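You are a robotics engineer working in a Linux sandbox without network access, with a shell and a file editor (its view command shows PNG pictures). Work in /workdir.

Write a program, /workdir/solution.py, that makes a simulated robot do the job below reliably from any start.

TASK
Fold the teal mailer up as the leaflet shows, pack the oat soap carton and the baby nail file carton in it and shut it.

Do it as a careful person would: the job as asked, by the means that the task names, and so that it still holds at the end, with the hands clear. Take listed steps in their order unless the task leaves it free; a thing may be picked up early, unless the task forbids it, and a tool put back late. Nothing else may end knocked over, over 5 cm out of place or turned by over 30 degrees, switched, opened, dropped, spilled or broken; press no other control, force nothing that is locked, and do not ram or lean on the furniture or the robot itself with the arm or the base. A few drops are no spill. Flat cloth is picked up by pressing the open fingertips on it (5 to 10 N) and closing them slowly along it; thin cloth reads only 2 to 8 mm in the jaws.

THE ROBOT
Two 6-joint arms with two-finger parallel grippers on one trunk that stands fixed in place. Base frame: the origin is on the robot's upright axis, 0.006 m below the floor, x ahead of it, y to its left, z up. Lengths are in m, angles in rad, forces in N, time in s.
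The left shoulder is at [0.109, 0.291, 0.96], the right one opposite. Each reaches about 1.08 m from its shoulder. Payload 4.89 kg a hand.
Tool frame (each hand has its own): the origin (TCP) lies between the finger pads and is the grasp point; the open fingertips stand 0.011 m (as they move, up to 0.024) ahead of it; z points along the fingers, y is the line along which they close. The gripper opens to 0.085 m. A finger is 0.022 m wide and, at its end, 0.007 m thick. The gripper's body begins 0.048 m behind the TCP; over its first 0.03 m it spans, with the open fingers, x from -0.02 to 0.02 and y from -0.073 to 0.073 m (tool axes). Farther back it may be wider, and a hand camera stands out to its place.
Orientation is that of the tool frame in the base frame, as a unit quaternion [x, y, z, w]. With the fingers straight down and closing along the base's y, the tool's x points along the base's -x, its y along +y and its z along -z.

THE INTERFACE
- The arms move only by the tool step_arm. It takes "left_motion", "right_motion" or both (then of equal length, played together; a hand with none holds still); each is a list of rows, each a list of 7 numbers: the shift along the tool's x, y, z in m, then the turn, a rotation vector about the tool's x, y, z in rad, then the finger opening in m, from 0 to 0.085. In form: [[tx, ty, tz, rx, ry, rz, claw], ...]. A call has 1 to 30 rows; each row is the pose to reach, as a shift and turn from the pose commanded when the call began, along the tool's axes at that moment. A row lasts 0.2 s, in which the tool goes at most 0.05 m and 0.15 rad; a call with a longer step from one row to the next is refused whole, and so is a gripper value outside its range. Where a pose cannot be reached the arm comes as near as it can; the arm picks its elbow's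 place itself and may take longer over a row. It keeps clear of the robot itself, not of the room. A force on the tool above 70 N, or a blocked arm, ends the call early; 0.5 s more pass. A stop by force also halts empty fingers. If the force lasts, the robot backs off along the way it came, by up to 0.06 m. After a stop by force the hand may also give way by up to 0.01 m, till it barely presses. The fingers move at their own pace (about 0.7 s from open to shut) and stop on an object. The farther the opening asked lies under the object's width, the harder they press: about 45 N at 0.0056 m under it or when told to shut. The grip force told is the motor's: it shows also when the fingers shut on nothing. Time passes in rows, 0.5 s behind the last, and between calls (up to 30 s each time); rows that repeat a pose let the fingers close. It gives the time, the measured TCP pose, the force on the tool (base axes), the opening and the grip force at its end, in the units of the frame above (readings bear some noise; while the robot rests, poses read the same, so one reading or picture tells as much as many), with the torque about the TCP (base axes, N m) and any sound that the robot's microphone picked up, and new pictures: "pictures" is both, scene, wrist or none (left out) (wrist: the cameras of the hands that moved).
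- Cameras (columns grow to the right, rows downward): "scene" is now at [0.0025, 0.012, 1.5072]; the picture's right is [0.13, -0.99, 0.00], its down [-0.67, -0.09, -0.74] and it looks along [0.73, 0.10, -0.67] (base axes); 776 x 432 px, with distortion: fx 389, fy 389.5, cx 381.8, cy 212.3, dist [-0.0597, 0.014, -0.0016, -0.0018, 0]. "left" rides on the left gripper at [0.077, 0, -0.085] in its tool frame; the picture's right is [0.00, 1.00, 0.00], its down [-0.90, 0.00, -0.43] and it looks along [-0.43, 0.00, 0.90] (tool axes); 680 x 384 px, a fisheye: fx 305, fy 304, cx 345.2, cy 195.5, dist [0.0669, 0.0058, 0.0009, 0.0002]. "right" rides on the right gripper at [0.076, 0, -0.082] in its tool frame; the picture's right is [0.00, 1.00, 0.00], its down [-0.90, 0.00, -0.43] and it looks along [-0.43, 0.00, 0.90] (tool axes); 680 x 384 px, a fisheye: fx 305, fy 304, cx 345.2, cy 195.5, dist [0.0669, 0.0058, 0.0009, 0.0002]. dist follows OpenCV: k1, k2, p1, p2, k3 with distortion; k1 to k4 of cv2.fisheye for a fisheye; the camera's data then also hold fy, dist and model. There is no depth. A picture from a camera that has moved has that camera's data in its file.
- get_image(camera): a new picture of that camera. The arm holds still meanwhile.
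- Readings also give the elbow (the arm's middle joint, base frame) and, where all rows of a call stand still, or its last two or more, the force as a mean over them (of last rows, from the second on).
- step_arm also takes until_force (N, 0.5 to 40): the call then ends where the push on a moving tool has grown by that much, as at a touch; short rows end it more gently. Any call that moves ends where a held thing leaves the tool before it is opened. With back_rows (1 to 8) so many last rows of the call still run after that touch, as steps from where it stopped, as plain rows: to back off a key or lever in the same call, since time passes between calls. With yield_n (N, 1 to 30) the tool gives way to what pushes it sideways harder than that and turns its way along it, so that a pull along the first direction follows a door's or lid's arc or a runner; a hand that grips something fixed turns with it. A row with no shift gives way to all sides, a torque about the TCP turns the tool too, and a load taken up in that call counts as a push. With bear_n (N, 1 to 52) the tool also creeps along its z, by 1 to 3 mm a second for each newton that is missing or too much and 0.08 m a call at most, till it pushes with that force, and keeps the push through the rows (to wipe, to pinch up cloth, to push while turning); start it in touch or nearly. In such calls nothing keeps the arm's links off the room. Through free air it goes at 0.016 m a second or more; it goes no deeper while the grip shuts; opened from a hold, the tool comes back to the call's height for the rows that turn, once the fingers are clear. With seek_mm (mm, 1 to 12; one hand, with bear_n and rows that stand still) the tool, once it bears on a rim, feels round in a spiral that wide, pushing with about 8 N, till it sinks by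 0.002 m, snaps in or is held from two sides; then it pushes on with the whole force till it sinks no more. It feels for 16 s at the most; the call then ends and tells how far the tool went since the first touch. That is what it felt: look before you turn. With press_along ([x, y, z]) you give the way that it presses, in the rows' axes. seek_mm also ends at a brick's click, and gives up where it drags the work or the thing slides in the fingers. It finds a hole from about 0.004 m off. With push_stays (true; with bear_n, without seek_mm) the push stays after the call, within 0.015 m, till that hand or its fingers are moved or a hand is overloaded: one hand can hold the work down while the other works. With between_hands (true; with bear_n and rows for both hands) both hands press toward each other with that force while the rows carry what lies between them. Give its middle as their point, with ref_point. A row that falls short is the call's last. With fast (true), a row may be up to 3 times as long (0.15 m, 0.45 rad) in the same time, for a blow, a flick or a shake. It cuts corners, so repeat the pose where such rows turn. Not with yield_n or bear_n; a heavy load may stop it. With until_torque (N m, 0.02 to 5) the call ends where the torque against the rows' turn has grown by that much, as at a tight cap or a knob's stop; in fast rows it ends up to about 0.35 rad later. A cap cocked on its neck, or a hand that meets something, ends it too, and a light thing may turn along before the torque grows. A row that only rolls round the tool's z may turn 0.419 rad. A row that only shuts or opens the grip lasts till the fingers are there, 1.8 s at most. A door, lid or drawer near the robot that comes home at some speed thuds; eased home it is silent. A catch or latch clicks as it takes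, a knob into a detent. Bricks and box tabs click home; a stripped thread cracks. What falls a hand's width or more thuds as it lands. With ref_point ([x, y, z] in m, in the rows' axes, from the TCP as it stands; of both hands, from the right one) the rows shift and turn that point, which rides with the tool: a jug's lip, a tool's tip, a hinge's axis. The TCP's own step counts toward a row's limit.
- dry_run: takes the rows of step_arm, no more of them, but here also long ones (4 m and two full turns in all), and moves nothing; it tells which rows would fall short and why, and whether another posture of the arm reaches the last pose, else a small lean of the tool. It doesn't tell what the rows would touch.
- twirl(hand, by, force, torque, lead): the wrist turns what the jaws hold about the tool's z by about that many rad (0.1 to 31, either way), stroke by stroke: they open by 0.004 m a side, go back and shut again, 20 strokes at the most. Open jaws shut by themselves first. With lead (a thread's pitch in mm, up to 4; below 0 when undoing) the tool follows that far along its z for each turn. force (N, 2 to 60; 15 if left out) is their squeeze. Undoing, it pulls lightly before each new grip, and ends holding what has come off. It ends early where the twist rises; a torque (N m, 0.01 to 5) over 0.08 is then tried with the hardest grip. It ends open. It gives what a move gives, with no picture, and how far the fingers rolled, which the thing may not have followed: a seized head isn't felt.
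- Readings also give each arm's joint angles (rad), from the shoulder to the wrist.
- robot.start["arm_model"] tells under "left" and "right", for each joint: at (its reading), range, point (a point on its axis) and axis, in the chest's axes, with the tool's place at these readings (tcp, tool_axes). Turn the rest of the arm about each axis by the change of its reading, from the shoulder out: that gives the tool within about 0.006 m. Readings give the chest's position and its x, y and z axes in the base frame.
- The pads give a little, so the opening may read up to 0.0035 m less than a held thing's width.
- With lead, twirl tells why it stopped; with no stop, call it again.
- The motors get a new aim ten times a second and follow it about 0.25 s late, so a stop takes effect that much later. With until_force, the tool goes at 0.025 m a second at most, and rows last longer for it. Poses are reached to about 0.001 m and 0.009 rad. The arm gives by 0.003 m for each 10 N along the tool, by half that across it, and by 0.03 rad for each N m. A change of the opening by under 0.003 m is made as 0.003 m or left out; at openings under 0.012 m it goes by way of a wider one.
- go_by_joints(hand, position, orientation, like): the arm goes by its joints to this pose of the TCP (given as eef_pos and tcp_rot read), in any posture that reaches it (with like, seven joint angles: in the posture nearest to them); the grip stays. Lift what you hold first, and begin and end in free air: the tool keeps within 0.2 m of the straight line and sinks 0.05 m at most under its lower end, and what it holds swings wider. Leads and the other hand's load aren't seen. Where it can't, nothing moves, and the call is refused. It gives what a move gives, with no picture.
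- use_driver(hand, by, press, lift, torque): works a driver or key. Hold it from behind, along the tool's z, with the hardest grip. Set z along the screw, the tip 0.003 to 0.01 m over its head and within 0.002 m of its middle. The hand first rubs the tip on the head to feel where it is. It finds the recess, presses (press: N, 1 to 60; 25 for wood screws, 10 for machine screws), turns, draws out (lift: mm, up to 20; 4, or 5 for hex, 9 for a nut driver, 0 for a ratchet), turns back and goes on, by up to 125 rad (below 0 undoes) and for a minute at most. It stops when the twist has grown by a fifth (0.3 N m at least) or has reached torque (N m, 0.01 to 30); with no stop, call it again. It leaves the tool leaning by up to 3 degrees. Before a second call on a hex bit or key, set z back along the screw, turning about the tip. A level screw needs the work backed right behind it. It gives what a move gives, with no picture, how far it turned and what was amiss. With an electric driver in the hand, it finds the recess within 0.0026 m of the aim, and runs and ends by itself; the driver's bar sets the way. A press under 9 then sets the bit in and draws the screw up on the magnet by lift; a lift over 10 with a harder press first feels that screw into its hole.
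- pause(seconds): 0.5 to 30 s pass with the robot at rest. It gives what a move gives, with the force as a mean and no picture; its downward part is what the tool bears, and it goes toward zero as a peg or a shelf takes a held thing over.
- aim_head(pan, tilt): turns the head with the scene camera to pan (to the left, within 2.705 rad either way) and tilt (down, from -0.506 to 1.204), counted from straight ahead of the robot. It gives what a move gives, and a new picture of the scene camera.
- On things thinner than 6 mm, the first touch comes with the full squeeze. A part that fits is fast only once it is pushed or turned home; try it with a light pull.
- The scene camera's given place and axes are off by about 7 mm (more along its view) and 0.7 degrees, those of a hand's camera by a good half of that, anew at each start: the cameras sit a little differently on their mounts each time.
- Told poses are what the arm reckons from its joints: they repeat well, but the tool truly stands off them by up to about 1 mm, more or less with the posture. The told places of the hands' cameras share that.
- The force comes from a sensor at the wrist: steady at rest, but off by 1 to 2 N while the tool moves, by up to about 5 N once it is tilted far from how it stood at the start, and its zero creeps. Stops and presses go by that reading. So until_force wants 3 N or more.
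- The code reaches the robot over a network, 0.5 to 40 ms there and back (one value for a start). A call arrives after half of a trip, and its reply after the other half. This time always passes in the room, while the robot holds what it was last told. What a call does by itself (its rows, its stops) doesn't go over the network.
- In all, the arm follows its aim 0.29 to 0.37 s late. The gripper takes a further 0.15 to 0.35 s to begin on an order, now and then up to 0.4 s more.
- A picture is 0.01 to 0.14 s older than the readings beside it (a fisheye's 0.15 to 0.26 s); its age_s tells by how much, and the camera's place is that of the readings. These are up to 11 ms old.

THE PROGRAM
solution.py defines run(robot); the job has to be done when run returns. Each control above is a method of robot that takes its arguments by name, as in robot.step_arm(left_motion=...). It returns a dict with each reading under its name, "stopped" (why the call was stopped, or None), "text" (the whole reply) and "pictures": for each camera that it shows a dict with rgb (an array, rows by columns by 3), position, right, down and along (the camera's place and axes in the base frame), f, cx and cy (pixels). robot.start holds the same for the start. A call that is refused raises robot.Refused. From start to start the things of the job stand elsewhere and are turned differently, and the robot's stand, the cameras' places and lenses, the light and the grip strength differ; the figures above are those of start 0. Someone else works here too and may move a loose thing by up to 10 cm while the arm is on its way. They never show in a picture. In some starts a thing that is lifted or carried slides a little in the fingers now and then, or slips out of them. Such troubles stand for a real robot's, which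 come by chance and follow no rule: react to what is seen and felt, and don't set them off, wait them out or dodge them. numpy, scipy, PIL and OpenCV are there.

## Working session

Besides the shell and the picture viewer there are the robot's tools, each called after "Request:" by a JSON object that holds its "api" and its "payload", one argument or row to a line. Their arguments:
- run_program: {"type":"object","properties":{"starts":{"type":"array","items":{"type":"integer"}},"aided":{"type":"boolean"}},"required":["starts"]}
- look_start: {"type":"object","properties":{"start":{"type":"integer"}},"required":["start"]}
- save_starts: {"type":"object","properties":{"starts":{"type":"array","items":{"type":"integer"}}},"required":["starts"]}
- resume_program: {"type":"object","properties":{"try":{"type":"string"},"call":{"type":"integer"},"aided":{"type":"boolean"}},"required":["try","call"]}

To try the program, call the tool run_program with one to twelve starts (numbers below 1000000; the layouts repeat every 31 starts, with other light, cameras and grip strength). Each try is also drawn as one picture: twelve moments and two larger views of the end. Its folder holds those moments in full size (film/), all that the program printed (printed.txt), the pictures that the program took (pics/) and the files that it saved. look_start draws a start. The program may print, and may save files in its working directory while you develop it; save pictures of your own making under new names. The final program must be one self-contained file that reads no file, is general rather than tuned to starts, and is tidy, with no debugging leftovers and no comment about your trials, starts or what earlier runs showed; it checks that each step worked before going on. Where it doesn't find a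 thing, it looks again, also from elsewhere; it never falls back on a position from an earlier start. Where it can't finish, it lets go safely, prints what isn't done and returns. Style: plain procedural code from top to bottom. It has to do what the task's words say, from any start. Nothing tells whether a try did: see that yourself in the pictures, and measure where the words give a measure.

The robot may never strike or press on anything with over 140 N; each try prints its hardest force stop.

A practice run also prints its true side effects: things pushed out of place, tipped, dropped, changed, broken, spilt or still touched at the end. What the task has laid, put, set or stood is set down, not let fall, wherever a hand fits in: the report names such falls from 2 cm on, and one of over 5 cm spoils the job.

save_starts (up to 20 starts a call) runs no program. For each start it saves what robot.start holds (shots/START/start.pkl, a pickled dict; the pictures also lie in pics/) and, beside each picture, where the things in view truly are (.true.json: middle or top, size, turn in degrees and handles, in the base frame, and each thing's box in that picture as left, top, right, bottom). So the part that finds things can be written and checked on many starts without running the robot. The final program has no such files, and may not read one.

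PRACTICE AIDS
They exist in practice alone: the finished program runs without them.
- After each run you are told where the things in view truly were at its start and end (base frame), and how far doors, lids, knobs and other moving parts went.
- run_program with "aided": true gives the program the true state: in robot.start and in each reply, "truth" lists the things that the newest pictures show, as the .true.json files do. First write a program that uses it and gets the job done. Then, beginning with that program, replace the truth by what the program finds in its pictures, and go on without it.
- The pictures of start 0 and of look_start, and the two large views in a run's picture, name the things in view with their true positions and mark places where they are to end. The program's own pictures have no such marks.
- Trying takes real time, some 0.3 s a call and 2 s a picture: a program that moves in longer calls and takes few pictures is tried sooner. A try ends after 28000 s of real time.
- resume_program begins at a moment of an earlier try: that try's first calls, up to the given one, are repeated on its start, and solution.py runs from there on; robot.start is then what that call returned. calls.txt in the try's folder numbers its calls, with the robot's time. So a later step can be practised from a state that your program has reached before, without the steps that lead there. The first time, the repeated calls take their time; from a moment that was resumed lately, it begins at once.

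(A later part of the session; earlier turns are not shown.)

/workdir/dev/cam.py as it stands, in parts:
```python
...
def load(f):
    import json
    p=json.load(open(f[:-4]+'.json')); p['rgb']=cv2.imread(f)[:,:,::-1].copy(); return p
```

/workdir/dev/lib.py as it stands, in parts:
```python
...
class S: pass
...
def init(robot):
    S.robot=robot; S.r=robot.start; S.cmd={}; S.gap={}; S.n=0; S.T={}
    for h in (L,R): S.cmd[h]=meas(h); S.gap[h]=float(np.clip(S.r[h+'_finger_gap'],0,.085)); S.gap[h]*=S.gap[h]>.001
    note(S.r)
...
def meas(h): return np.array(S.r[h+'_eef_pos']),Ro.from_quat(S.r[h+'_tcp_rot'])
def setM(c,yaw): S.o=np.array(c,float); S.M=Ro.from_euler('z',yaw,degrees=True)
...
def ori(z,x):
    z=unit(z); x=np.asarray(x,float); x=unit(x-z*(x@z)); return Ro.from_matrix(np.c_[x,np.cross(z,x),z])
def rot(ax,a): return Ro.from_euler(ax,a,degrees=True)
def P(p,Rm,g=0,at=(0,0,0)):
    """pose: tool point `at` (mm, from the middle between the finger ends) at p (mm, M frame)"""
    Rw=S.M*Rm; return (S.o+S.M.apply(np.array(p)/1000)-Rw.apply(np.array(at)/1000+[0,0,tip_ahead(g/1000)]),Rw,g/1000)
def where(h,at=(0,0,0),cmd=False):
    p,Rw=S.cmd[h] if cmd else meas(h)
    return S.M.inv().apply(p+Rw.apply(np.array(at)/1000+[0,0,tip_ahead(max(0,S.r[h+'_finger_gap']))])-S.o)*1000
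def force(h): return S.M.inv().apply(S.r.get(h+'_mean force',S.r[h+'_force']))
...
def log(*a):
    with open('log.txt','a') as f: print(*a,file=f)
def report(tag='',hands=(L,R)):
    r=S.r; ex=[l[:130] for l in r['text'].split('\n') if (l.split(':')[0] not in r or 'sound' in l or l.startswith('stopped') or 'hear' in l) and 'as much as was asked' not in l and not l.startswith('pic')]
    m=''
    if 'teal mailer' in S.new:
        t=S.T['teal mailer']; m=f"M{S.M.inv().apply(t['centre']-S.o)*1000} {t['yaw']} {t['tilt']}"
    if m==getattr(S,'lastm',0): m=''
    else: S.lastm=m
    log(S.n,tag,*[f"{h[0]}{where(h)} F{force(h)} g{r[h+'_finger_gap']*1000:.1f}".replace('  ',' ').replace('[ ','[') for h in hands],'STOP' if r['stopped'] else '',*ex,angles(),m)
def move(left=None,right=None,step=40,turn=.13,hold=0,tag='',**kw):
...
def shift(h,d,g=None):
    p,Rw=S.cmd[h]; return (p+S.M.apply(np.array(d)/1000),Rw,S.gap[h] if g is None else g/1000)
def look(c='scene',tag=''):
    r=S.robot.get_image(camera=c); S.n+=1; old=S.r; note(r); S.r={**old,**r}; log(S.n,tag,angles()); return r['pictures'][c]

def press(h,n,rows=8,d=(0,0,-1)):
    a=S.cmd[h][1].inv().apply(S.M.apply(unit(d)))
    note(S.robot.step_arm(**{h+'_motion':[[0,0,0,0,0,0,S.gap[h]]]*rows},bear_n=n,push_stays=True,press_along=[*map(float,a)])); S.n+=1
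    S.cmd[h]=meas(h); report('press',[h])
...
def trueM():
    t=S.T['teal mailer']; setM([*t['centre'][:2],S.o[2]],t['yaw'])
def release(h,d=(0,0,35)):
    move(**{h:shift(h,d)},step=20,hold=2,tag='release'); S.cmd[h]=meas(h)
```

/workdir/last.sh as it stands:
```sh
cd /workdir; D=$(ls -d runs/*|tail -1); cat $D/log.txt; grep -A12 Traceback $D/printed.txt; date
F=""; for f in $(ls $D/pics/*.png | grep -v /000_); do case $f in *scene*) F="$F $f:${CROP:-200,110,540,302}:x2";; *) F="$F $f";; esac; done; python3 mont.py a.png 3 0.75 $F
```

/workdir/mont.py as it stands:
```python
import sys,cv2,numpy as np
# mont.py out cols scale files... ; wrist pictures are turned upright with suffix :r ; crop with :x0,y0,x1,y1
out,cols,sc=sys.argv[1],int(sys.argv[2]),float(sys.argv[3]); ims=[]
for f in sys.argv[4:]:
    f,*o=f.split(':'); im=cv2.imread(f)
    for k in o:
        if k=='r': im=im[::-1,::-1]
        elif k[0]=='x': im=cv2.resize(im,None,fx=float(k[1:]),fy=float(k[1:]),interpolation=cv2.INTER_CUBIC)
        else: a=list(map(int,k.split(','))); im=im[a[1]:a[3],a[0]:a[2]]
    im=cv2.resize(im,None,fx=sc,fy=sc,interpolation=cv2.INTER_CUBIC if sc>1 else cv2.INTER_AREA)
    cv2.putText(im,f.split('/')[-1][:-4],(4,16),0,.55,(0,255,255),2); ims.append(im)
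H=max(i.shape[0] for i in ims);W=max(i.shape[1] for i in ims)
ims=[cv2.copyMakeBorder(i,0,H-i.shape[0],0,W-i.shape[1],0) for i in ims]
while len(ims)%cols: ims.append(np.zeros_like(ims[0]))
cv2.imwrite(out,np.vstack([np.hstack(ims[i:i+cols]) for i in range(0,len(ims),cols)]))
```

```bash
cd /workdir && python3 -c "
import json
seen=set()
for c in ('scene','left','right'):
  for t in json.load(open('shots/17/pics/000_%s.true.json'%c))['things']:
    if t['name'] not in seen: seen.add(t['name']); t.pop('box',0); print(t)
"; cat runs/015_start17/log.txt | tail -15; cat runs/015_start17/printed.txt | tail
```

```text
{'name': 'teal mailer', 'centre': [0.696, 0.079, 0.747], 'size': [0.186, 0.113, 0.003], 'yaw': -92.0, 'tilt': 0, 'foot_top_z': [0.745, 0.748]}
{'name': 'oat soap carton', 'centre': [0.836, -0.267, 0.759], 'size': [0.053, 0.08, 0.02], 'yaw': 30.0, 'tilt': 0, 'foot_top_z': [0.749, 0.769]}
{'name': 'teal mailer inside', 'top': [0.7, 0.079, 0.748], 'size': [0.142, 0.086], 'yaw': -92.0}
{'name': 'baby nail file carton', 'centre': [0.916, -0.221, 0.758], 'size': [0.046, 0.086, 0.017], 'yaw': 30.0, 'tilt': 0, 'foot_top_z': [0.749, 0.766]}
{'name': 'teal mailer left inner wall', 'centre': [0.702, 0.273, 0.747], 'handles': [[0.703, 0.296, 0.747]], 'moves': 'turns', 'axis': [1.0, -0.03, 0.0], 'pivot': [0.701, 0.242, 0.747], 'now': -0.0, 'shut_open': [90.0, 0.0]}
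{'name': 'teal mailer left wall top', 'centre': [0.701, 0.238, 0.747], 'moves': 'turns', 'axis': [1.0, -0.03, 0.0], 'pivot': [0.701, 0.235, 0.747], 'now': -0.0, 'shut_open': [90.0, 0.0]}
{'name': 'teal mailer left outer wall', 'centre': [0.7, 0.204, 0.747], 'moves': 'turns', 'axis': [1.0, -0.03, 0.0], 'pivot': [0.699, 0.172, 0.747], 'now': 0.0, 'shut_open': [90.0, 0.0]}
{'name': 'teal mailer left front ear', 'centre': [0.613, 0.196, 0.747], 'handles': [[0.618, 0.216, 0.747]], 'moves': 'turns', 'axis': [1.0, -0.03, 0.0], 'pivot': [0.61, 0.171, 0.747], 'now': -0.0, 'shut_open': [90.0, 0.0]}
{'name': 'teal mailer left back ear', 'centre': [0.786, 0.191, 0.747], 'handles': [[0.783, 0.21, 0.747]], 'moves': 'turns', 'axis': [1.0, -0.03, 0.0], 'pivot': [0.788, 0.166, 0.747], 'now': 0.0, 'shut_open': [90.0, 0.0]}
{'name': 'teal mailer front wall', 'centre': [0.608, 0.081, 0.747], 'moves': 'turns', 'axis': [0.03, 1.0, 0.0], 'pivot': [0.64, 0.08, 0.747], 'now': -0.0, 'shut_open': [90.0, 0.0]}
{'name': 'teal mailer right inner wall', 'centre': [0.69, -0.115, 0.747], 'handles': [[0.689, -0.139, 0.747]], 'moves': 'turns', 'axis': [-1.0, 0.03, 0.0], 'pivot': [0.691, -0.084, 0.747], 'now': -0.0, 'shut_open': [90.0, 0.0]}
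{'name': 'teal mailer right front ear', 'centre': [0.606, -0.034, 0.747], 'handles': [[0.609, -0.053, 0.747]], 'moves': 'turns', 'axis': [-1.0, 0.03, 0.0], 'pivot': [0.605, -0.008, 0.747], 'now': -0.0, 'shut_open': [90.0, 0.0]}
{'name': 'teal mailer left lid wing', 'centre': [0.874, 0.178, 0.747], 'handles': [[0.886, 0.201, 0.747]], 'moves': 'turns', 'axis': [1.0, -0.03, 0.0], 'pivot': [0.871, 0.155, 0.747], 'now': 0.0, 'shut_open': [90.0, 0.0]}
{'name': 'teal mailer back wall', 'centre': [0.784, 0.076, 0.747], 'moves': 'turns', 'axis': [-0.03, -1.0, 0.0], 'pivot': [0.753, 0.077, 0.747], 'now': -0.0, 'shut_open': [90.0, 0.0]}
{'name': 'teal mailer right wall top', 'centre': [0.691, -0.081, 0.747], 'moves': 'turns', 'axis': [-1.0, 0.03, 0.0], 'pivot': [0.691, -0.078, 0.747], 'now': -0.0, 'shut_open': [90.0, 0.0]}
{'name': 'teal mailer right outer wall', 'centre': [0.692, -0.046, 0.747], 'moves': 'turns', 'axis': [-1.0, 0.03, 0.0], 'pivot': [0.693, -0.015, 0.747], 'now': 0.0, 'shut_open': [90.0, 0.0]}
14  r[19.4 -30.  25.1] F[-0.1 0.7 1.7] g71.0   
15  r[19.3 -30.3  9.3] F[1. 0.7 2.7] g71.0 STOP  
16 press r[18.8 -30.2  8.5] F[2.7 -2.6 28. ] g72.2   
17  l[-103.7 185.6  15. ] F[-0.  0.5 0.3] g82.3   
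18  l[-104.2 185.9  3.8] F[1. 1. 1.] g82.3 STOP  
z 1.4985071992979486
19  l[-94.4 186.  4. ] F[-4.3 1. -0.7] g82.7   
20 60 l[-68.2 186.7 48.8] F[-5.3 1.6 4.2] g83.1  llw=57 M[1. 1. 2.] -92.0 0
21 fork l[-95.3 186.3 20.3] F[-0.4 0.8 -1.3] g7.0  bw=2 llw=47 M[1. 1. 2.] -93.0 0
22 45 l[-111.  138.8  90. ] F[-9.8 8.1 4. ] g9.0  bw=33 llw=27 l=14 
23 94 l[-112.7  49.6 120.4] F[-15.8  2.4  3.2] g9.7  bw=86 llw=19 l=9 M[1.9 2.1 2. ] -94.0 0
24 136 l[-113.4  -6.3 100.7] F[-20.7 -1.4  9. ] g10.9  bw=119 llw=20 l=-3 M[2.9 2.1 2. ] -94.0 0
24  r[20.4 -28.9  8.5] F[6.  0.9 35.1] g72.2  bw=119 llw=20 l=-3 
25 80 l[-105.9  76.8 115.6] F[-1.4 0.5 -0.1] g16.8 STOP stopped in row 8 (left hand): the held thing left the tool; the commanded pose is now the measured one bw=74 llw=26 l=1 
26 rel l[-172.1  78.1 159.9] F[-0.3 0.5 -0.9] g30.0  bw=62 llw=26 
```

View /workdir/runs/015_start17/film.png

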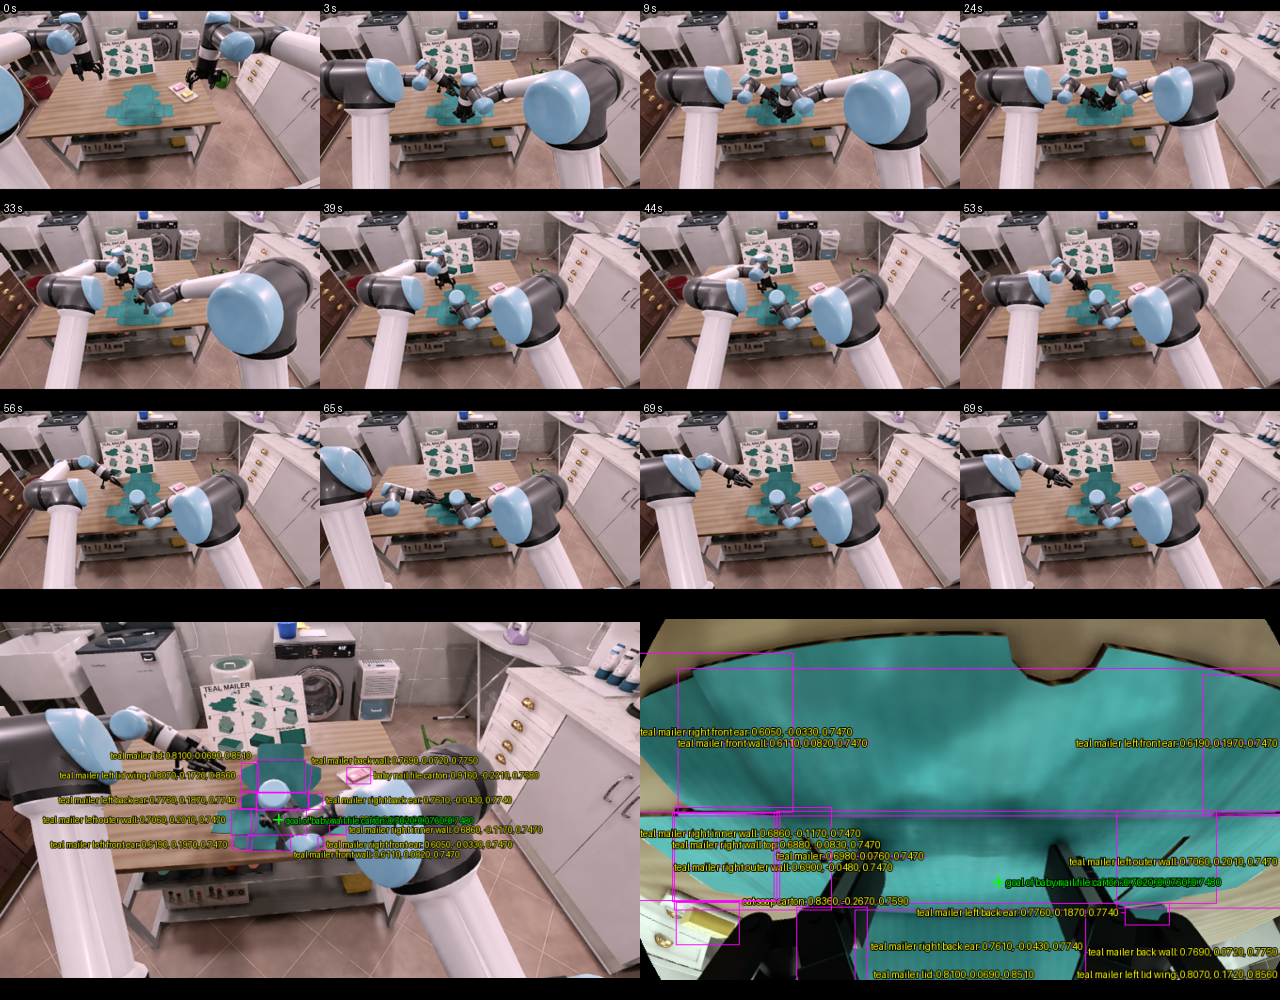

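```bash
cd /workdir && cat > dev/steps.py <<'EOF'
from lib import *
D=ori([0,0,-1],[0,-1,0])
sind=lambda a:np.sin(np.radians(a)); cosd=lambda a:np.cos(np.radians(a))
H={1:R,-1:L}
def mv(h,w,**k): return move(**{h:w},**k)
def hold(h,p,Rm,g,n=35,z0=15):
    mv(h,[P([*p,110],Rm,g),P([*p,z0],Rm,g)])
    mv(h,P([*p,-10],Rm,g),step=4,until_force=4); press(h,n)
def park(h): s=1 if h==R else -1; return P([s*210,-90,190],rot('y',s*25)*D,40)
def touch(h,p,Rm,g,at):
    mv(h,P([*p,10],Rm,g,at)); mv(h,P([*p,-10],Rm,g,at),step=4,until_force=4)
    z=where(h,at)[2]; log('z',z); return z
def back(peak=136,phi=72):
    RH=rot('z',35)*rot('x',30)*D; g=82; at=(0,g/2,0); R0=rot('y',-4)*D; Y=186
    move([P([-60,120,120],R0,g),P([-145,Y,40],R0,g,at)],P([45,-30,130],RH,60))
    hold(R,[45,-30],RH,60,z0=20)
    z=touch(L,[-145,Y],R0,g,at)
    mv(L,P([-132.5,Y,z],R0,g,at),step=3,hold=1)
    def on(a,r): return P([-81.7-r*cosd(a)-1.5*sind(a),Y,z+1.5+r*sind(a)-1.5*cosd(a)],R0,g,at)
    mv(L,[on(a,50.8-a/15) for a in range(3,46,3)]+[on(a,47.8-(a-45)/3) for a in range(52,102,7)],hold=3,tag='100',pictures='wrist')
    def pinch(th,ph,g,t=22):
        Rl=rot('x',ph)
        return P(np.array([0,56.5,1.5])+rot('x',th).apply([0,63,0])+Rl.apply([-81.7,Y-119.5,t]),Rl*D,g)
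    mv(L,[pinch(0,0,60,28)]*3+[pinch(0,0,0)],hold=2,tag='pinch',pictures='wrist')
    f=lambda t:phi*sind(t*90/peak)
    for a,b in ((6,46),(52,95),(101,peak+1)):
        mv(L,[pinch(t,f(t),0) for t in range(a,b,7)],hold=20*(b>100),tag=str(b),pictures='scene')
    report('',[R])
    mv(L,[pinch(t,55+(t-80)*(phi-55)/(peak-80),0) for t in range(peak-7,79,-7)],tag='80')
    mv(L,[pinch(80,55,50,26)]*2,tag='open')
    mv(L,[pinch(80,55,50,80),park(L)],tag='rel',pictures='both')
    release(R)
def front(peak=136):
    RR=rot('y',20)*D; at=(-11,-7,0); X=55
    mv(R,P([X,-127,60],RR,0,at))
    hold(L,[-40,25],rot('x',8)*D,60)
    z=touch(R,[X,-127],RR,0,at)
    mv(R,P([X,-115,z],RR,0,at),step=3,hold=1)
    def on(a,r): return P([X,-56.5-r*cosd(a)-1.5*sind(a),z+1.5+r*sind(a)-1.5*cosd(a)],RR,0,at)
    mv(R,[on(a,58.5-a/15) for a in range(3,46,3)],tag='45')
    mv(R,[on(a,max(48,55.5-(a-45)/3)) for a in range(52,peak+1,7)],hold=20,tag='136',pictures='scene')
    mv(R,[on(a,50) for a in range(125,55,-15)]+[P([X+20,-110,50],RR,0,at)],tag='rel')
def ear(s,e,wall,peak=145):
    """s: side, e: -1 front, +1 back"""
    h=H[s]; Rm=rot('y',s*45)*D; W=rot('x',e*wall)
    def on(a,r=40,off=0):
        n=W.apply([s*sind(a),0,-cosd(a)])
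        p=np.array([s*90,e*56.5,1.5])+W.apply([s*r*cosd(a),32,r*sind(a)]*np.array([1,e,1]))+(1.5+off)*n
        m=Rm.inv().apply(n)
        return P(p,Rm,0,(-11*np.clip(m[0]*3,-1,1),-7*np.clip(m[1]*3,-1,1),0))
    a=on(0,40,10); out=(a[0]+S.M.apply([s*.04,0,.01]),)+a[1:]
    mv(h,[(out[0]+[0,0,.05],)+a[1:],out,a],tag='ear0',pictures='wrist')
    mv(h,[on(a) for a in np.linspace(0,peak,16)],hold=20,tag='ear',pictures='wrist')
    mv(h,[on(a) for a in np.linspace(peak,70,6)]+[P([s*160,0,70],Rm,0)],tag='rel',pictures='wrist')
def inner_hold(s):
    hold(H[s],[s*50,0],rot('y',s*15)*ori([0,0,-1],[s,0,0]),30)
def side(s):
    h=H[s]; g=44; at=(0,s*(g/2+7),0); R0=rot('y',-s*2)*D
    mv(h,P([s*234,0,50],R0,g,at))
    z=touch(h,[s*234,0],R0,g,at)
    mv(h,P([s*220.5,0,z],R0,g,at),step=3,hold=1,pictures='wrist')
    def on(al,a,r,lean=-2): return P([s*(93.3+66.5*cosd(al)+r*cosd(a)+1.5*sind(a)),0,z+1.5+66.5*sind(al)+r*sind(a)-1.5*cosd(a)],rot('y',s*lean)*D,g,at)
    mv(h,[on(0,a,60.7-a/15) for a in range(3,46,3)],tag='45')
    mv(h,[on(0,a,57.7-(a-45)/2.6) for a in range(54,91,9)],tag='90')
    mv(h,[on(al,90+al*.4,40,al*.55) for al in range(9,91,9)],tag='up',pictures='both')
    def fork(zA,lean,g): return P([s*96,0,zA],rot('y',s*lean)*D,g,(0,-s*g/2,0))
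    mv(h,[fork(54,50,g)],step=6,tag='fork')
    for lean in (35,20,0): mv(h,[fork(52,lean,g)],turn=.09,tag=f'roll{lean}',until_force=20,pictures='wrist')
    for zA,g2 in ((42,44),(36,36),(32,28),(30,20),(30,13)):
        mv(h,[fork(zA,0,g2)],step=4,hold=2,tag=f'down',until_force=20)
    mv(h,P([s*89.8,0,30],D,8),hold=4,tag='pinch',pictures='wrist')
    mv(h,P([s*89.8,0,30],D,30),hold=2)
    mv(h,P([s*89.8,0,110],D,30),pictures='both')
EOF
cat > solution.py <<'EOF'
import sys; sys.path.insert(0,'/workdir/dev')
from steps import *
def run(robot):
    init(robot)
    setM([0.696,0.079,0.745],-92)
    back(); trueM(); front(); trueM()
    w=lambda n:S.T['teal mailer '+n]['now']
    ear(1,-1,w('front wall')); ear(1,1,w('back wall'))
EOF
```

```text
(no output)
```

Request:
{"api": "run_program", "payload": {
  "starts": [17],
  "aided": true
}}

```text
start 17: the program ran to its end; ended at 97 s after 35 calls; force stops 1, the hardest at 70 N; side effects: gift box is still touched; picture: runs/017_start17/film.png
truly, at the start (base frame, m): teal mailer middle [0.696, 0.079, 0.747], turned -92.0 degrees; oat soap carton middle [0.836, -0.267, 0.759], turned 30.0 degrees; teal mailer inside top [0.7, 0.079, 0.748], turned -92.0 degrees; baby nail file carton middle [0.916, -0.221, 0.758], turned 30.0 degrees; teal mailer left inner wall middle [0.702, 0.273, 0.747], turned to -0.0 degrees (shut 90.0, open 0.0); teal mailer left wall top middle [0.701, 0.238, 0.747], turned to -0.0 degrees (shut 90.0, open 0.0); teal mailer left outer wall middle [0.7, 0.204, 0.747], turned to 0.0 degrees (shut 90.0, open 0.0); teal mailer left front ear middle [0.613, 0.196, 0.747], turned to -0.0 degrees (shut 90.0, open 0.0); teal mailer left back ear middle [0.786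, 0.191, 0.747], turned to 0.0 degrees (shut 90.0, open 0.0); teal mailer front wall middle [0.608, 0.081, 0.747], turned to -0.0 degrees (shut 90.0, open 0.0); teal mailer right inner wall middle [0.69, -0.115, 0.747], turned to -0.0 degrees (shut 90.0, open 0.0); teal mailer right front ear middle [0.606, -0.034, 0.747], turned to -0.0 degrees (shut 90.0, open 0.0); teal mailer left lid wing middle [0.874, 0.178, 0.747], turned to 0.0 degrees (shut 90.0, open 0.0); teal mailer back wall middle [0.784, 0.076, 0.747], turned to -0.0 degrees (shut 90.0, open 0.0); teal mailer right wall top middle [0.691, -0.081, 0.747], turned to -0.0 degrees (shut 90.0, open 0.0); teal mailer right outer wall middle [0.692, -0.046, 0.747], turned to 0.0 degrees (shut 90.0, open 0.0)
truly, at the end (base frame, m): teal mailer middle [0.699, 0.08, 0.747], turned -92.0 degrees; oat soap carton middle [0.836, -0.267, 0.759], turned 30.0 degrees; teal mailer inside top [0.703, 0.08, 0.748], turned -92.0 degrees; baby nail file carton middle [0.916, -0.221, 0.758], turned 30.0 degrees; teal mailer back wall middle [0.771, 0.078, 0.775], turned to 61.1 degrees (shut 90.0, open 0.0); teal mailer right inner wall middle [0.693, -0.114, 0.747], turned to -0.0 degrees (shut 90.0, open 0.0); teal mailer right wall top middle [0.694, -0.08, 0.747], turned to -0.0 degrees (shut 90.0, open 0.0); teal mailer left back ear middle [0.773, 0.192, 0.773], turned to 0.0 degrees (shut 90.0, open 0.0); teal mailer left outer wall middle [0.703, 0.205, 0.747], turned to 0.1 degrees (shut 90.0, open 0.0); teal mailer right outer wall middle [0.695, -0.045, 0.747], turned to 0.0 degrees (shut 90.0, open 0.0); teal mailer right back ear middle [0.745, -0.015, 0.785], turned to 81.7 degrees (shut 90.0, open 0.0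); teal mailer front wall middle [0.611, 0.082, 0.747], turned to 0.0 degrees (shut 90.0, open 0.0); teal mailer left wall top middle [0.704, 0.239, 0.747], turned to -0.0 degrees (shut 90.0, open 0.0); teal mailer lid middle [0.83, 0.076, 0.835], turned to -24.8 degrees (shut 90.0, open 0.0); teal mailer left front ear middle [0.616, 0.197, 0.747], turned to 0.0 degrees (shut 90.0, open 0.0); teal mailer right front ear middle [0.609, -0.033, 0.747], turned to -0.0 degrees (shut 90.0, open 0.0)
truly, parts that move: teal mailer left inner wall turns from 90 (shut) to 0 (open) degrees: -0 at the start, -0 to -0 on the way, -0 at the end; teal mailer left wall top turns from 90 (shut) to 0 (open) degrees: -0 at the start, -0 to -0 on the way, -0 at the end; teal mailer left outer wall turns from 90 (shut) to 0 (open) degrees: 0 at the start, 0 to 0.1 on the way, 0.1 at the end; teal mailer left front ear turns from 90 (shut) to 0 (open) degrees: -0 at the start, -0 to -0 on the way, 0 at the end; teal mailer left back ear turns from 90 (shut) to 0 (open) degrees: 0 at the start, 0 to 0 on the way, 0 at the end; teal mailer front wall turns from 90 (shut) to 0 (open) degrees: -0 at the start, -0 to 0.9 on the way, 0 at the end; teal mailer right inner wall turns from 90 (shut) to 0 (open) degrees: -0 at the start, -0 to -0 on the way, -0 at the end; teal mailer right front ear turns from 90 (shut) to 0 (open) degrees: -0 at the start, -0 to -0 on the way, -0 at the end
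```

```bash
cd /workdir && sh last.sh
```

```text
1  l[-104.1 186.  42.8] F[0.3 0.1 -0.2] g82.3 r[45.4 -30.7 129.6] F[0.7 2.1 0.6] g60.5   M[0. 0. 2.] -92.0 0
2  r[45. -30.1 19.6] F[0.4 2.7 1.9] g60.5   
3  r[45. -29.7 10.1] F[0.7 2.4 1.3] g60.5 STOP  
4 press r[44.7 -29.6  9.1] F[3.4 -0.4 27.8] g61.6   
5  l[-103.9 186.  13.3] F[0.5 -0.1 0.1] g82.3   
6  l[-104.4 186.8  3.7] F[0. -0.6 1.1] g82.3 STOP  
z 0.9799414542798199
7  l[-94. 186.1  3.6] F[-6.5 2.5 0.4] g83.1   
8 100 l[-37. 185.6 34.6] F[-1.5 -0.6 1.3] g82.3  llw=97 M[1. 1. 2.] -92.0 0
9 pinch l[-81.1 185.4 23.8] F[1.3 0.1 0.6] g2.7  llw=90 
10 46 l[-82.1 148.5 96.3] F[-0.8 2.6 -6.8] g2.7  bw=37 llw=90 l=-5 M[0. 0. 3.] -92.0 1
11 95 l[-84.1 63.6 133.2] F[-3.5 8.5 -8.6] g3.1  bw=88 llw=89 l=-24 M[-1. -1.  2.] -91.0 0
12 137 l[-83.4 11.6 118.6] F[-4.  6.7 0. ] g2.7  bw=129 llw=89 l=-56 M[-0.9 -2.   2. ] -91.0 0
12  r[44.1 -30.2  9. ] F[2.5 -2.4 34.5] g61.6  bw=129 llw=89 l=-56 
13 80 l[-81.9 87.9 130.3] F[-0.2 0.4 -9.4] g2.7  bw=79 llw=90 l=-25 M[0. 0. 2.] -92.0 0
14 open l[-81.8 83.6 133.1] F[-0.6 2. -2.9] g49.9  bw=79 llw=64 l=-25 
15 rel l[-210.5 -90.9 189.7] F[-0.2 0.1 -0.9] g40.2  bw=66 l=-25 
16 release r[45.5 -31.  28.6] F[0.4 2.6 0.8] g69.4 STOP stopped in row 4 (right hand): the held thing left the tool; the commanded pose is now the measured one bw=66 l=-25 
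17  r[48.8 -138.2  62.6] F[0.9 2.6 -0.1] g0.0  bw=66 llw=50 
18  l[-38.9 24.9 15.8] F[0.4 0.4 -0.7] g60.1  bw=66 llw=50 l=-25 
19  l[-38.6 25.1  5.4] F[-0.1 0.6 -0.1] g60.1 STOP bw=66 llw=50 l=-25 
20 press l[-38.7 25.1  4.1] F[-2. -4.4 27.4] g62.4  bw=66 llw=50 l=-25 
21  r[48.9 -138.2  12.8] F[0.3 1.6 0.3] g0.0  bw=66 llw=50 l=-25 
22  r[48.4 -137.7  2.6] F[-0.3 1.1 2.2] g0.0 STOP bw=66 llw=50 l=-25 
z 0.1799144362201188
23  r[49. -129.8  2.8] F[3.6 -9.9 4.1] g0.0  bw=66 llw=50 l=-25 
24 45 r[47.9 -107.9  42.3] F[0.5 2.5 0.1] g0.0  bw=65 llw=50 l=-25 M[0.9 2.  2. ] -91.0 0
26 136 r[48.8 -34.  38.8] F[-0.3 2. -0.2] g0.0  bw=65 llw=50 l=-25 
27 rel r[68.4 -121.  52.6] F[-0.1 2.3 -0.2] g0.0  bw=65 llw=50 l=-25 
28 ear0 r[174.6 -88.3  4.5] F[0.2 2.3 3.4] g0.0 STOP stopped in row 8 (right hand): the force on the tool passed its limit at 70 N (the readings are from after the stop); the commande bw=65 llw=50 l=-25 M[0. 0. 2.] -91.0 0
30 ear r[55.6 -88.4 27.8] F[1.2 4. 0.5] g0.0  bw=65 llw=50 l=-25 M[-2.  1.  2.] -92.0 0
31 rel r[160.1 -0.1 69.5] F[0.9 2.8 0.4] g0.0  bw=65 l=-25 
32 ear0 r[134.1 91.4 20.6] F[1.5 3.5 0.6] g0.0  bw=65 l=-25 
34 ear r[60.4 36.5 38.6] F[1.7 3. 0.8] g0.0  bw=61 l=-25 rbe=142 
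35 rel r[160.  -0.4 69.7] F[0.7 3.9 1.3] g0.0  bw=61 l=-25 rbe=82 
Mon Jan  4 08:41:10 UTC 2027
```

View /workdir/a.png

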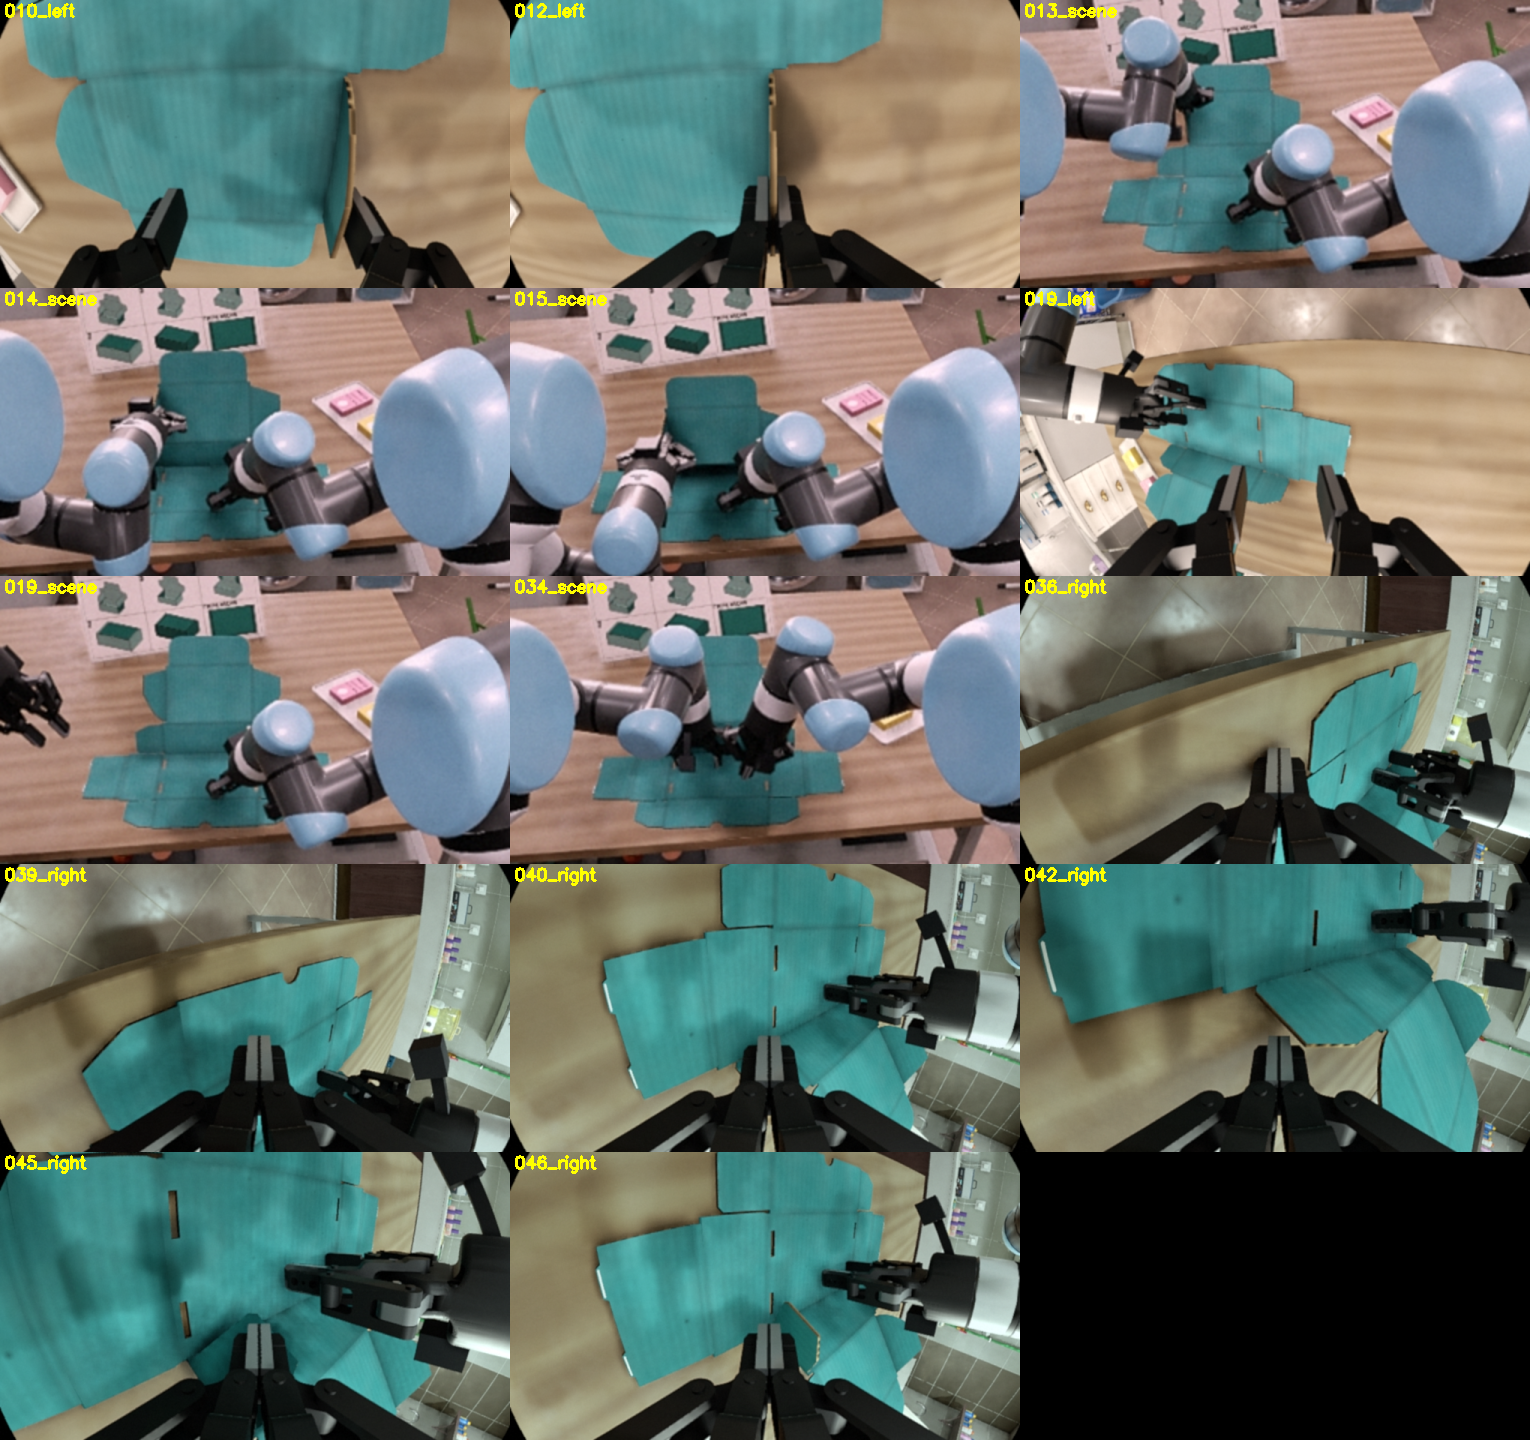

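```bash
cd /workdir && cat runs/016_start17/log.txt; sed -n 15,26p runs/017_start17/calls.txt | cut -c1-200
cat > solution.py <<'EOF'
import sys; sys.path.insert(0,'/workdir/dev')
from steps import *
import lib
def run(robot):
    init(robot)
    setM([0.696,0.079,0.745],-92)
    RR=rot('y',20)*D; at=(-11,-7,0); X=55; z=.18
    look('right'); fw=lambda:S.T['teal mailer front wall']['now']
    mv(R,P([X,-115,z],RR,0,at),step=3,hold=1,pictures='wrist'); report('',[L])
    def on(a,r): return P([X,-56.5-r*cosd(a)-1.5*sind(a),z+1.5+r*sind(a)-1.5*cosd(a)],RR,0,at)
    for a in (.5,1,1.5,2,2.5,3,4,5,7):
        mv(R,on(a,58.5-a/15)); log(a,where(R,at),fw(),force(L))
    look('right')
EOF
```

```text
0 2.5 0 z0 1.5 [  35.1 -119.1    1.4] [ 0.6 -6.3  1.1] [-0.9 -7.3 -3.4] -0.0 9.5
0 4 0 z0 1.5 [  34.8 -118.8    1.4] [  3.8 -10.1   1. ] [  2.1 -10.   -3.1] -0.0 8.9
0 6 0 z0 1.5 [  34.6 -118.4    1.6] [  1.1 -14.2   3. ] [  1.8 -13.4  -3.3] 0.0 8.5
0 2.5 0.7 z0 1.6 [  35.  -119.1    2.1] [ 0.8 -6.4 -1.3] [ 2.5 -5.8 -4.2] -0.0 9.5
0 4 0.7 z0 1.4 [  34.5 -118.9    1.7] [-0.2 -8.6  1.7] [ -0.5 -10.3  -2.9] 0.0 9.4
0 6 0.7 z0 1.5 [  35.3 -119.     1.9] [  3.3 -14.5   1.5] [  2.6 -15.   -2.8] 0.0 9.0
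0 4 1.4 z0 1.5 [  35.2 -118.5    2.4] [ 1.  -9.2 -2. ] [ 0.  -9.2 -4.1] -0.0 9.8
0 4 -0.7 z0 1.5 [  34.8 -118.8    1.5] [  0.9 -11.6   2.6] [  0.  -11.8  -3.5] 0.0 8.6
10 2.5 0 z0 0.9 [  34.8 -119.1    0.9] [ 1.7 -6.4  0.9] [-0.1 -6.8 -3.1] -0.0 9.2
10 4 0 z0 1.0 [  34.7 -119.1    0.5] [  0.8 -11.2   2.1] [ -0.4 -11.2  -3.8] 0.0 9.1
10 6 0 z0 0.8 [  35.7 -118.9    0.8] [  2.6 -15.7   4.3] [  1.8 -15.3  -1.8] -0.0 8.1
10 2.5 0.7 z0 0.9 [  34.4 -118.9    1.3] [ 0.1 -4.9 -2. ] [-0.1 -5.4 -3.8] -0.0 9.3
10 4 0.7 z0 0.9 [  34.8 -118.8    1.2] [ 2.4 -8.6 -0.2] [ 2.2 -8.8 -3.5] 0.0 9.1
10 6 0.7 z0 0.8 [  34.8 -118.8    1.3] [  1.4 -13.9   0.5] [  0.5 -13.7  -2.8] 0.0 9.3
10 4 1.4 z0 0.7 [  34.5 -118.7    1.8] [-0.6 -9.4 -0.6] [-0.8 -0.5 -2.2] -0.0 0.5
10 4 -0.7 z0 0.9 [  34.5 -119.7    0.9] [ -0.5 -11.3   3. ] [ -1.2 -12.7  -2.1] 0.5 8.4
22 2.5 0 z0 0.2 [  34.6 -119.6    0.3] [ 1.  -6.5  0.1] [ 1.7 -6.8 -4.1] -0.0 9.2
22 4 0 z0 0.1 [  34.7 -119.5    0.2] [  4.5 -11.8   2.3] [  3.9 -10.7  -3.7] 0.0 8.4
22 6 0 z0 0.3 [  34.9 -119.3    0.1] [  1.8 -17.6   3.2] [  1.3 -16.8  -2.1] 0.0 8.4
22 2.5 0.7 z0 0.2 [  34.6 -119.3    0.6] [ 1.9 -6.5  0.5] [ 1.3 -6.8 -2.8] -0.0 10.0
22 4 0.7 z0 0.2 [  34.5 -119.1    0.7] [  1.2 -12.5   1. ] [  0.7 -11.7  -4.1] -0.0 9.4
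22 6 0.7 z0 0.1 [  34.8 -118.9    0.5] [  4.9 -15.4   2.1] [  4.1 -15.3  -2.2] -0.0 9.2
22 4 1.4 z0 0.2 [  34.5 -118.9    1.1] [ 1.2 -8.2 -1.4] [ 0.5  1.4 -2.5] -0.0 0.2
22 4 -0.7 z0 0.1 [  34.8 -119.     0.1] [ 1.  -9.9  1.4] [ 0.1 -8.7 -3.6] 0.2 8.5
15 41.3 s step_arm
16 42.4 s step_arm
17 44.4 s step_arm
18 47.8 s step_arm
19 49.4 s step_arm
20 51.6 s step_arm
21 53.5 s step_arm
22 55.1 s step_arm
23 56.7 s step_arm
24 60.4 s step_arm
25 67.0 s step_arm
26 68.2 s step_arm
```

Request:
{"api": "resume_program", "payload": {
  "try": "017_start17",
  "call": 22,
  "aided": true
}}

```text
start 17: the program ran to its end; ended at 64 s after 12 calls; force stops 0; side effects: gift box is still touched; gift box front is still touched; picture: runs/018_start17/film.png
truly, at the start (base frame, m): teal mailer middle [0.696, 0.079, 0.747], turned -92.0 degrees; oat soap carton middle [0.836, -0.267, 0.759], turned 30.0 degrees; teal mailer inside top [0.7, 0.079, 0.748], turned -92.0 degrees; baby nail file carton middle [0.916, -0.221, 0.758], turned 30.0 degrees; teal mailer left inner wall middle [0.702, 0.273, 0.747], turned to -0.0 degrees (shut 90.0, open 0.0); teal mailer left wall top middle [0.701, 0.238, 0.747], turned to -0.0 degrees (shut 90.0, open 0.0); teal mailer left outer wall middle [0.7, 0.204, 0.747], turned to 0.0 degrees (shut 90.0, open 0.0); teal mailer left front ear middle [0.613, 0.196, 0.747], turned to -0.0 degrees (shut 90.0, open 0.0); teal mailer left back ear middle [0.786, 0.191, 0.747], turned to 0.0 degrees (shut 90.0, open 0.0); teal mailer front wall middle [0.608, 0.081, 0.747], turned to -0.0 degrees (shut 90.0, open 0.0); teal mailer right inner wall middle [0.69, -0.115, 0.747], turned to -0.0 degrees (shut 90.0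, open 0.0); teal mailer right front ear middle [0.606, -0.034, 0.747], turned to -0.0 degrees (shut 90.0, open 0.0); teal mailer left lid wing middle [0.874, 0.178, 0.747], turned to 0.0 degrees (shut 90.0, open 0.0); teal mailer back wall middle [0.784, 0.076, 0.747], turned to -0.0 degrees (shut 90.0, open 0.0); teal mailer right wall top middle [0.691, -0.081, 0.747], turned to -0.0 degrees (shut 90.0, open 0.0); teal mailer right outer wall middle [0.692, -0.046, 0.747], turned to 0.0 degrees (shut 90.0, open 0.0)
truly, at the end (base frame, m): teal mailer middle [0.697, 0.079, 0.747], turned -92.0 degrees; oat soap carton middle [0.836, -0.267, 0.759], turned 30.0 degrees; teal mailer inside top [0.701, 0.079, 0.748], turned -92.0 degrees; baby nail file carton middle [0.916, -0.221, 0.758], turned 30.0 degrees; teal mailer back wall middle [0.766, 0.077, 0.776], turned to 66.0 degrees (shut 90.0, open 0.0); teal mailer front wall middle [0.609, 0.081, 0.75], turned to 5.2 degrees (shut 90.0, open 0.0); teal mailer right front ear middle [0.607, -0.034, 0.75], turned to 0.0 degrees (shut 90.0, open 0.0); teal mailer left back ear middle [0.769, 0.192, 0.774], turned to 0.0 degrees (shut 90.0, open 0.0); teal mailer left outer wall middle [0.7, 0.204, 0.747], turned to 0.1 degrees (shut 90.0, open 0.0); teal mailer left wall top middle [0.701, 0.239, 0.747], turned to -0.0 degrees (shut 90.0, open 0.0); teal mailer lid middle [0.82, 0.075, 0.841], turned to -24.6 degrees (shut 90.0, open 0.0); teal mailer left front ear middle [0.614, 0.196, 0.75], turned to 0.0 degrees (shut 90.0, open 0.0); teal mailer left lid wing middle [0.811, 0.172, 0.854], turned to 50.4 degrees (shut 90.0, open 0.0); teal mailer right outer wall middle [0.693, -0.046, 0.747], turned to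 0.1 degrees (shut 90.0, open 0.0); teal mailer left inner wall middle [0.702, 0.273, 0.747], turned to -0.0 degrees (shut 90.0, open 0.0); teal mailer right back ear middle [0.762, -0.038, 0.774], turned to 0.0 degrees (shut 90.0, open 0.0)
truly, parts that move: teal mailer left inner wall turns from 90 (shut) to 0 (open) degrees: -0 at the start, -0 to -0 on the way, -0 at the end; teal mailer left wall top turns from 90 (shut) to 0 (open) degrees: -0 at the start, -0 to -0 on the way, -0 at the end; teal mailer left outer wall turns from 90 (shut) to 0 (open) degrees: 0 at the start, 0 to 0.1 on the way, 0.1 at the end; teal mailer left front ear turns from 90 (shut) to 0 (open) degrees: -0 at the start, -0 to -0 on the way, 0 at the end; teal mailer left back ear turns from 90 (shut) to 0 (open) degrees: 0 at the start, 0 to 0 on the way, 0 at the end; teal mailer front wall turns from 90 (shut) to 0 (open) degrees: -0 at the start, -0 to 5.2 on the way, 5.2 at the end; teal mailer right inner wall turns from 90 (shut) to 0 (open) degrees: -0 at the start, -0 to -0 on the way, -0 at the end; teal mailer right front ear turns from 90 (shut) to 0 (open) degrees: -0 at the start, -0 to -0 on the way, 0 at the end
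```

```bash
cd /workdir && sh last.sh
```

```text
1  bw=66 llw=50 l=-25
2  r[48.8 -129.6  2.8] F[3.3 -10.3  4.2] g0.0  bw=66 llw=50 l=-25 M[0. 0. 2.] -92.0 0
2  l[-38.5 25.2  4.3] F[-2.4 -5. 34.8] g62.4  bw=66 llw=50 l=-25 
3  r[48.8 -129.5  2.8] F[3.2 -8.9 1.5] g0.0  bw=66 llw=50 l=-25 
0.5 [  55.3 -118.5    0.4] 0.5 [-2.5 -5.2 34.8]
4  r[48.9 -129.5  2.8] F[3.4 -8.7 1.6] g0.0  bw=66 llw=50 l=-25 
1 [  55.4 -118.5    0.4] 0.5 [-2.3 -5.1 35.1]
5  r[48.9 -129.3  2.9] F[3.2 -8. -0.6] g0.0  bw=66 llw=50 l=-25 
1.5 [  55.5 -118.3    0.4] 0.5 [-2.3 -4.7 34.8]
6  r[49. -129.2  3. ] F[3.5 -7.7 -0.5] g0.0  bw=66 llw=50 l=-25 M[-0.  1.  2.] -92.0 0
2 [  55.6 -118.2    0.6] 0.6 [-2.5 -4.7 34.7]
7  r[49.1 -129.1  3.9] F[2.9 -7.6 -0.6] g0.0  bw=66 fw=2 llw=50 l=-25 
2.5 [  55.7 -118.1    1.4] 1.5 [-2.2 -4.7 34.5]
8  r[49.2 -129.   3.9] F[2.8 -7.6 -0.7] g0.0  bw=66 fw=2 llw=50 l=-25 
3 [  55.8 -118.     1.4] 1.5 [-2.3 -4.6 34.9]
9  r[49.1 -128.6  5.1] F[2.9 -5.3 -0.9] g0.0  bw=66 fw=3 llw=50 l=-25 
4 [  55.7 -117.6    2.7] 2.7 [-2.5 -4.6 34.9]
10  r[49.3 -128.8  6.2] F[3.4 -6.7 -0.9] g0.0  bw=66 fw=4 llw=50 l=-25 
5 [  55.9 -117.8    3.7] 3.5 [-2.4 -4.3 34.6]
11  r[49.3 -128.5  7.9] F[3. -7.4 -1.1] g0.0  bw=66 fw=5 llw=50 l=-25 
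7 [  55.8 -117.5    5.4] 5.2 [-2.3 -4.2 34.7]
12  bw=66 fw=5 llw=50 l=-25
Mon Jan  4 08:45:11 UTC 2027
```

```bash
cd /workdir && python3 - <<'EOF'
s=open('dev/steps.py').read()
a=s.index('def front'); b=s.index('def ear')
s=s[:a]+'''def lift_edge(h,c,u,length,Rm,g,at):
    c=np.array([*c,0.]); u=np.array([*u,0.]); Z=np.array([0,0,1.])
    for attempt in range(4):
        z=touch(h,(c+u*(length+8))[:2],Rm,g,at); f0=force(h); r=length-3.5
        on=lambda a,r:P(c+u*(r*cosd(a)+1.5*sind(a))+Z*(z+1.5+r*sind(a)-1.5*cosd(a)),Rm,g,at)
        for i in range(4):
            mv(h,on(0,r),step=3,hold=1); f=(force(h)-f0)@u
            if 8<f<15: break
            r-=np.clip((11.5-f)/2.8,-3,3.5)
        mv(h,[on(a,r-a/15) for a in (.7,1.4,2.2,3,4,5.5,7,9,12)],tag='12'); f=(force(h)-f0)@u
        if f>2: break
        mv(h,shift(h,u*14))
    mv(h,[on(a,r-a/15) for a in range(15,46,3)],tag='45')
    return z
def front(peak=136):
    RR=rot('y',20)*D; at=(-11,-7,0); X=55
    mv(R,P([X,-127,60],RR,0,at),pictures='wrist')
    hold(L,[-40,25],rot('x',8)*D,60)
    z=lift_edge(R,[X,-56.5],[0,-1],62.5,RR,0,at)
    def on(a,r): return P([X,-56.5-r*cosd(a)-1.5*sind(a),z+1.5+r*sind(a)-1.5*cosd(a)],RR,0,at)
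    mv(R,[on(a,max(48,55.5-(a-45)/3)) for a in range(52,peak+1,7)],hold=20,tag='136',pictures='scene')
    mv(R,[on(a,50) for a in range(125,55,-15)]+[P([X+20,-110,50],RR,0,at)],tag='rel')
'''+s[b:]
a=s.index("    z=touch(h,[s*234,0]"); b=s.index("    def on(al,a,r,lean")
s=s[:a]+"    z=lift_edge(h,[s*159.8,0],[s,0],64.7,R0,g,at)\n"+s[b:]
s=s.replace("    mv(h,[on(0,a,60.7-a/15) for a in range(3,46,3)],tag='45')\n","")
open('dev/steps.py','w').write(s)
s=open('dev/lib.py').read()
s=s.replace("    move(**{h:shift(h,d)},step=20,hold=2,tag='release'); S.cmd[h]=meas(h)","    t=shift(h,d)\n    for i in range(3):\n        move(**{h:t},step=20,hold=1,tag='release'); S.cmd[h]=meas(h)\n        if not S.r['stopped']: break")
open('dev/lib.py','w').write(s)
EOF
cat > solution.py <<'EOF'
import sys; sys.path.insert(0,'/workdir/dev')
from steps import *
def run(robot):
    init(robot); S.gap[R]=.06
    setM([0.696,0.079,0.745],-92); look()
    mv(R,shift(R,[0,0,30]))
    trueM(); front(); trueM()
    w=lambda n:S.T['teal mailer '+n]['now']
    assert w('front wall')>50
    ear(1,-1,w('front wall')); ear(1,1,w('back wall'))
    release(L); move([shift(L,[0,0,80]),park(L)],[shift(R,[0,0,60])]); trueM()
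    inner_hold(1)
    ear(-1,-1,w('front wall')); ear(-1,1,w('back wall')); trueM()
    side(-1)
EOF
```

```text
(no output)
```

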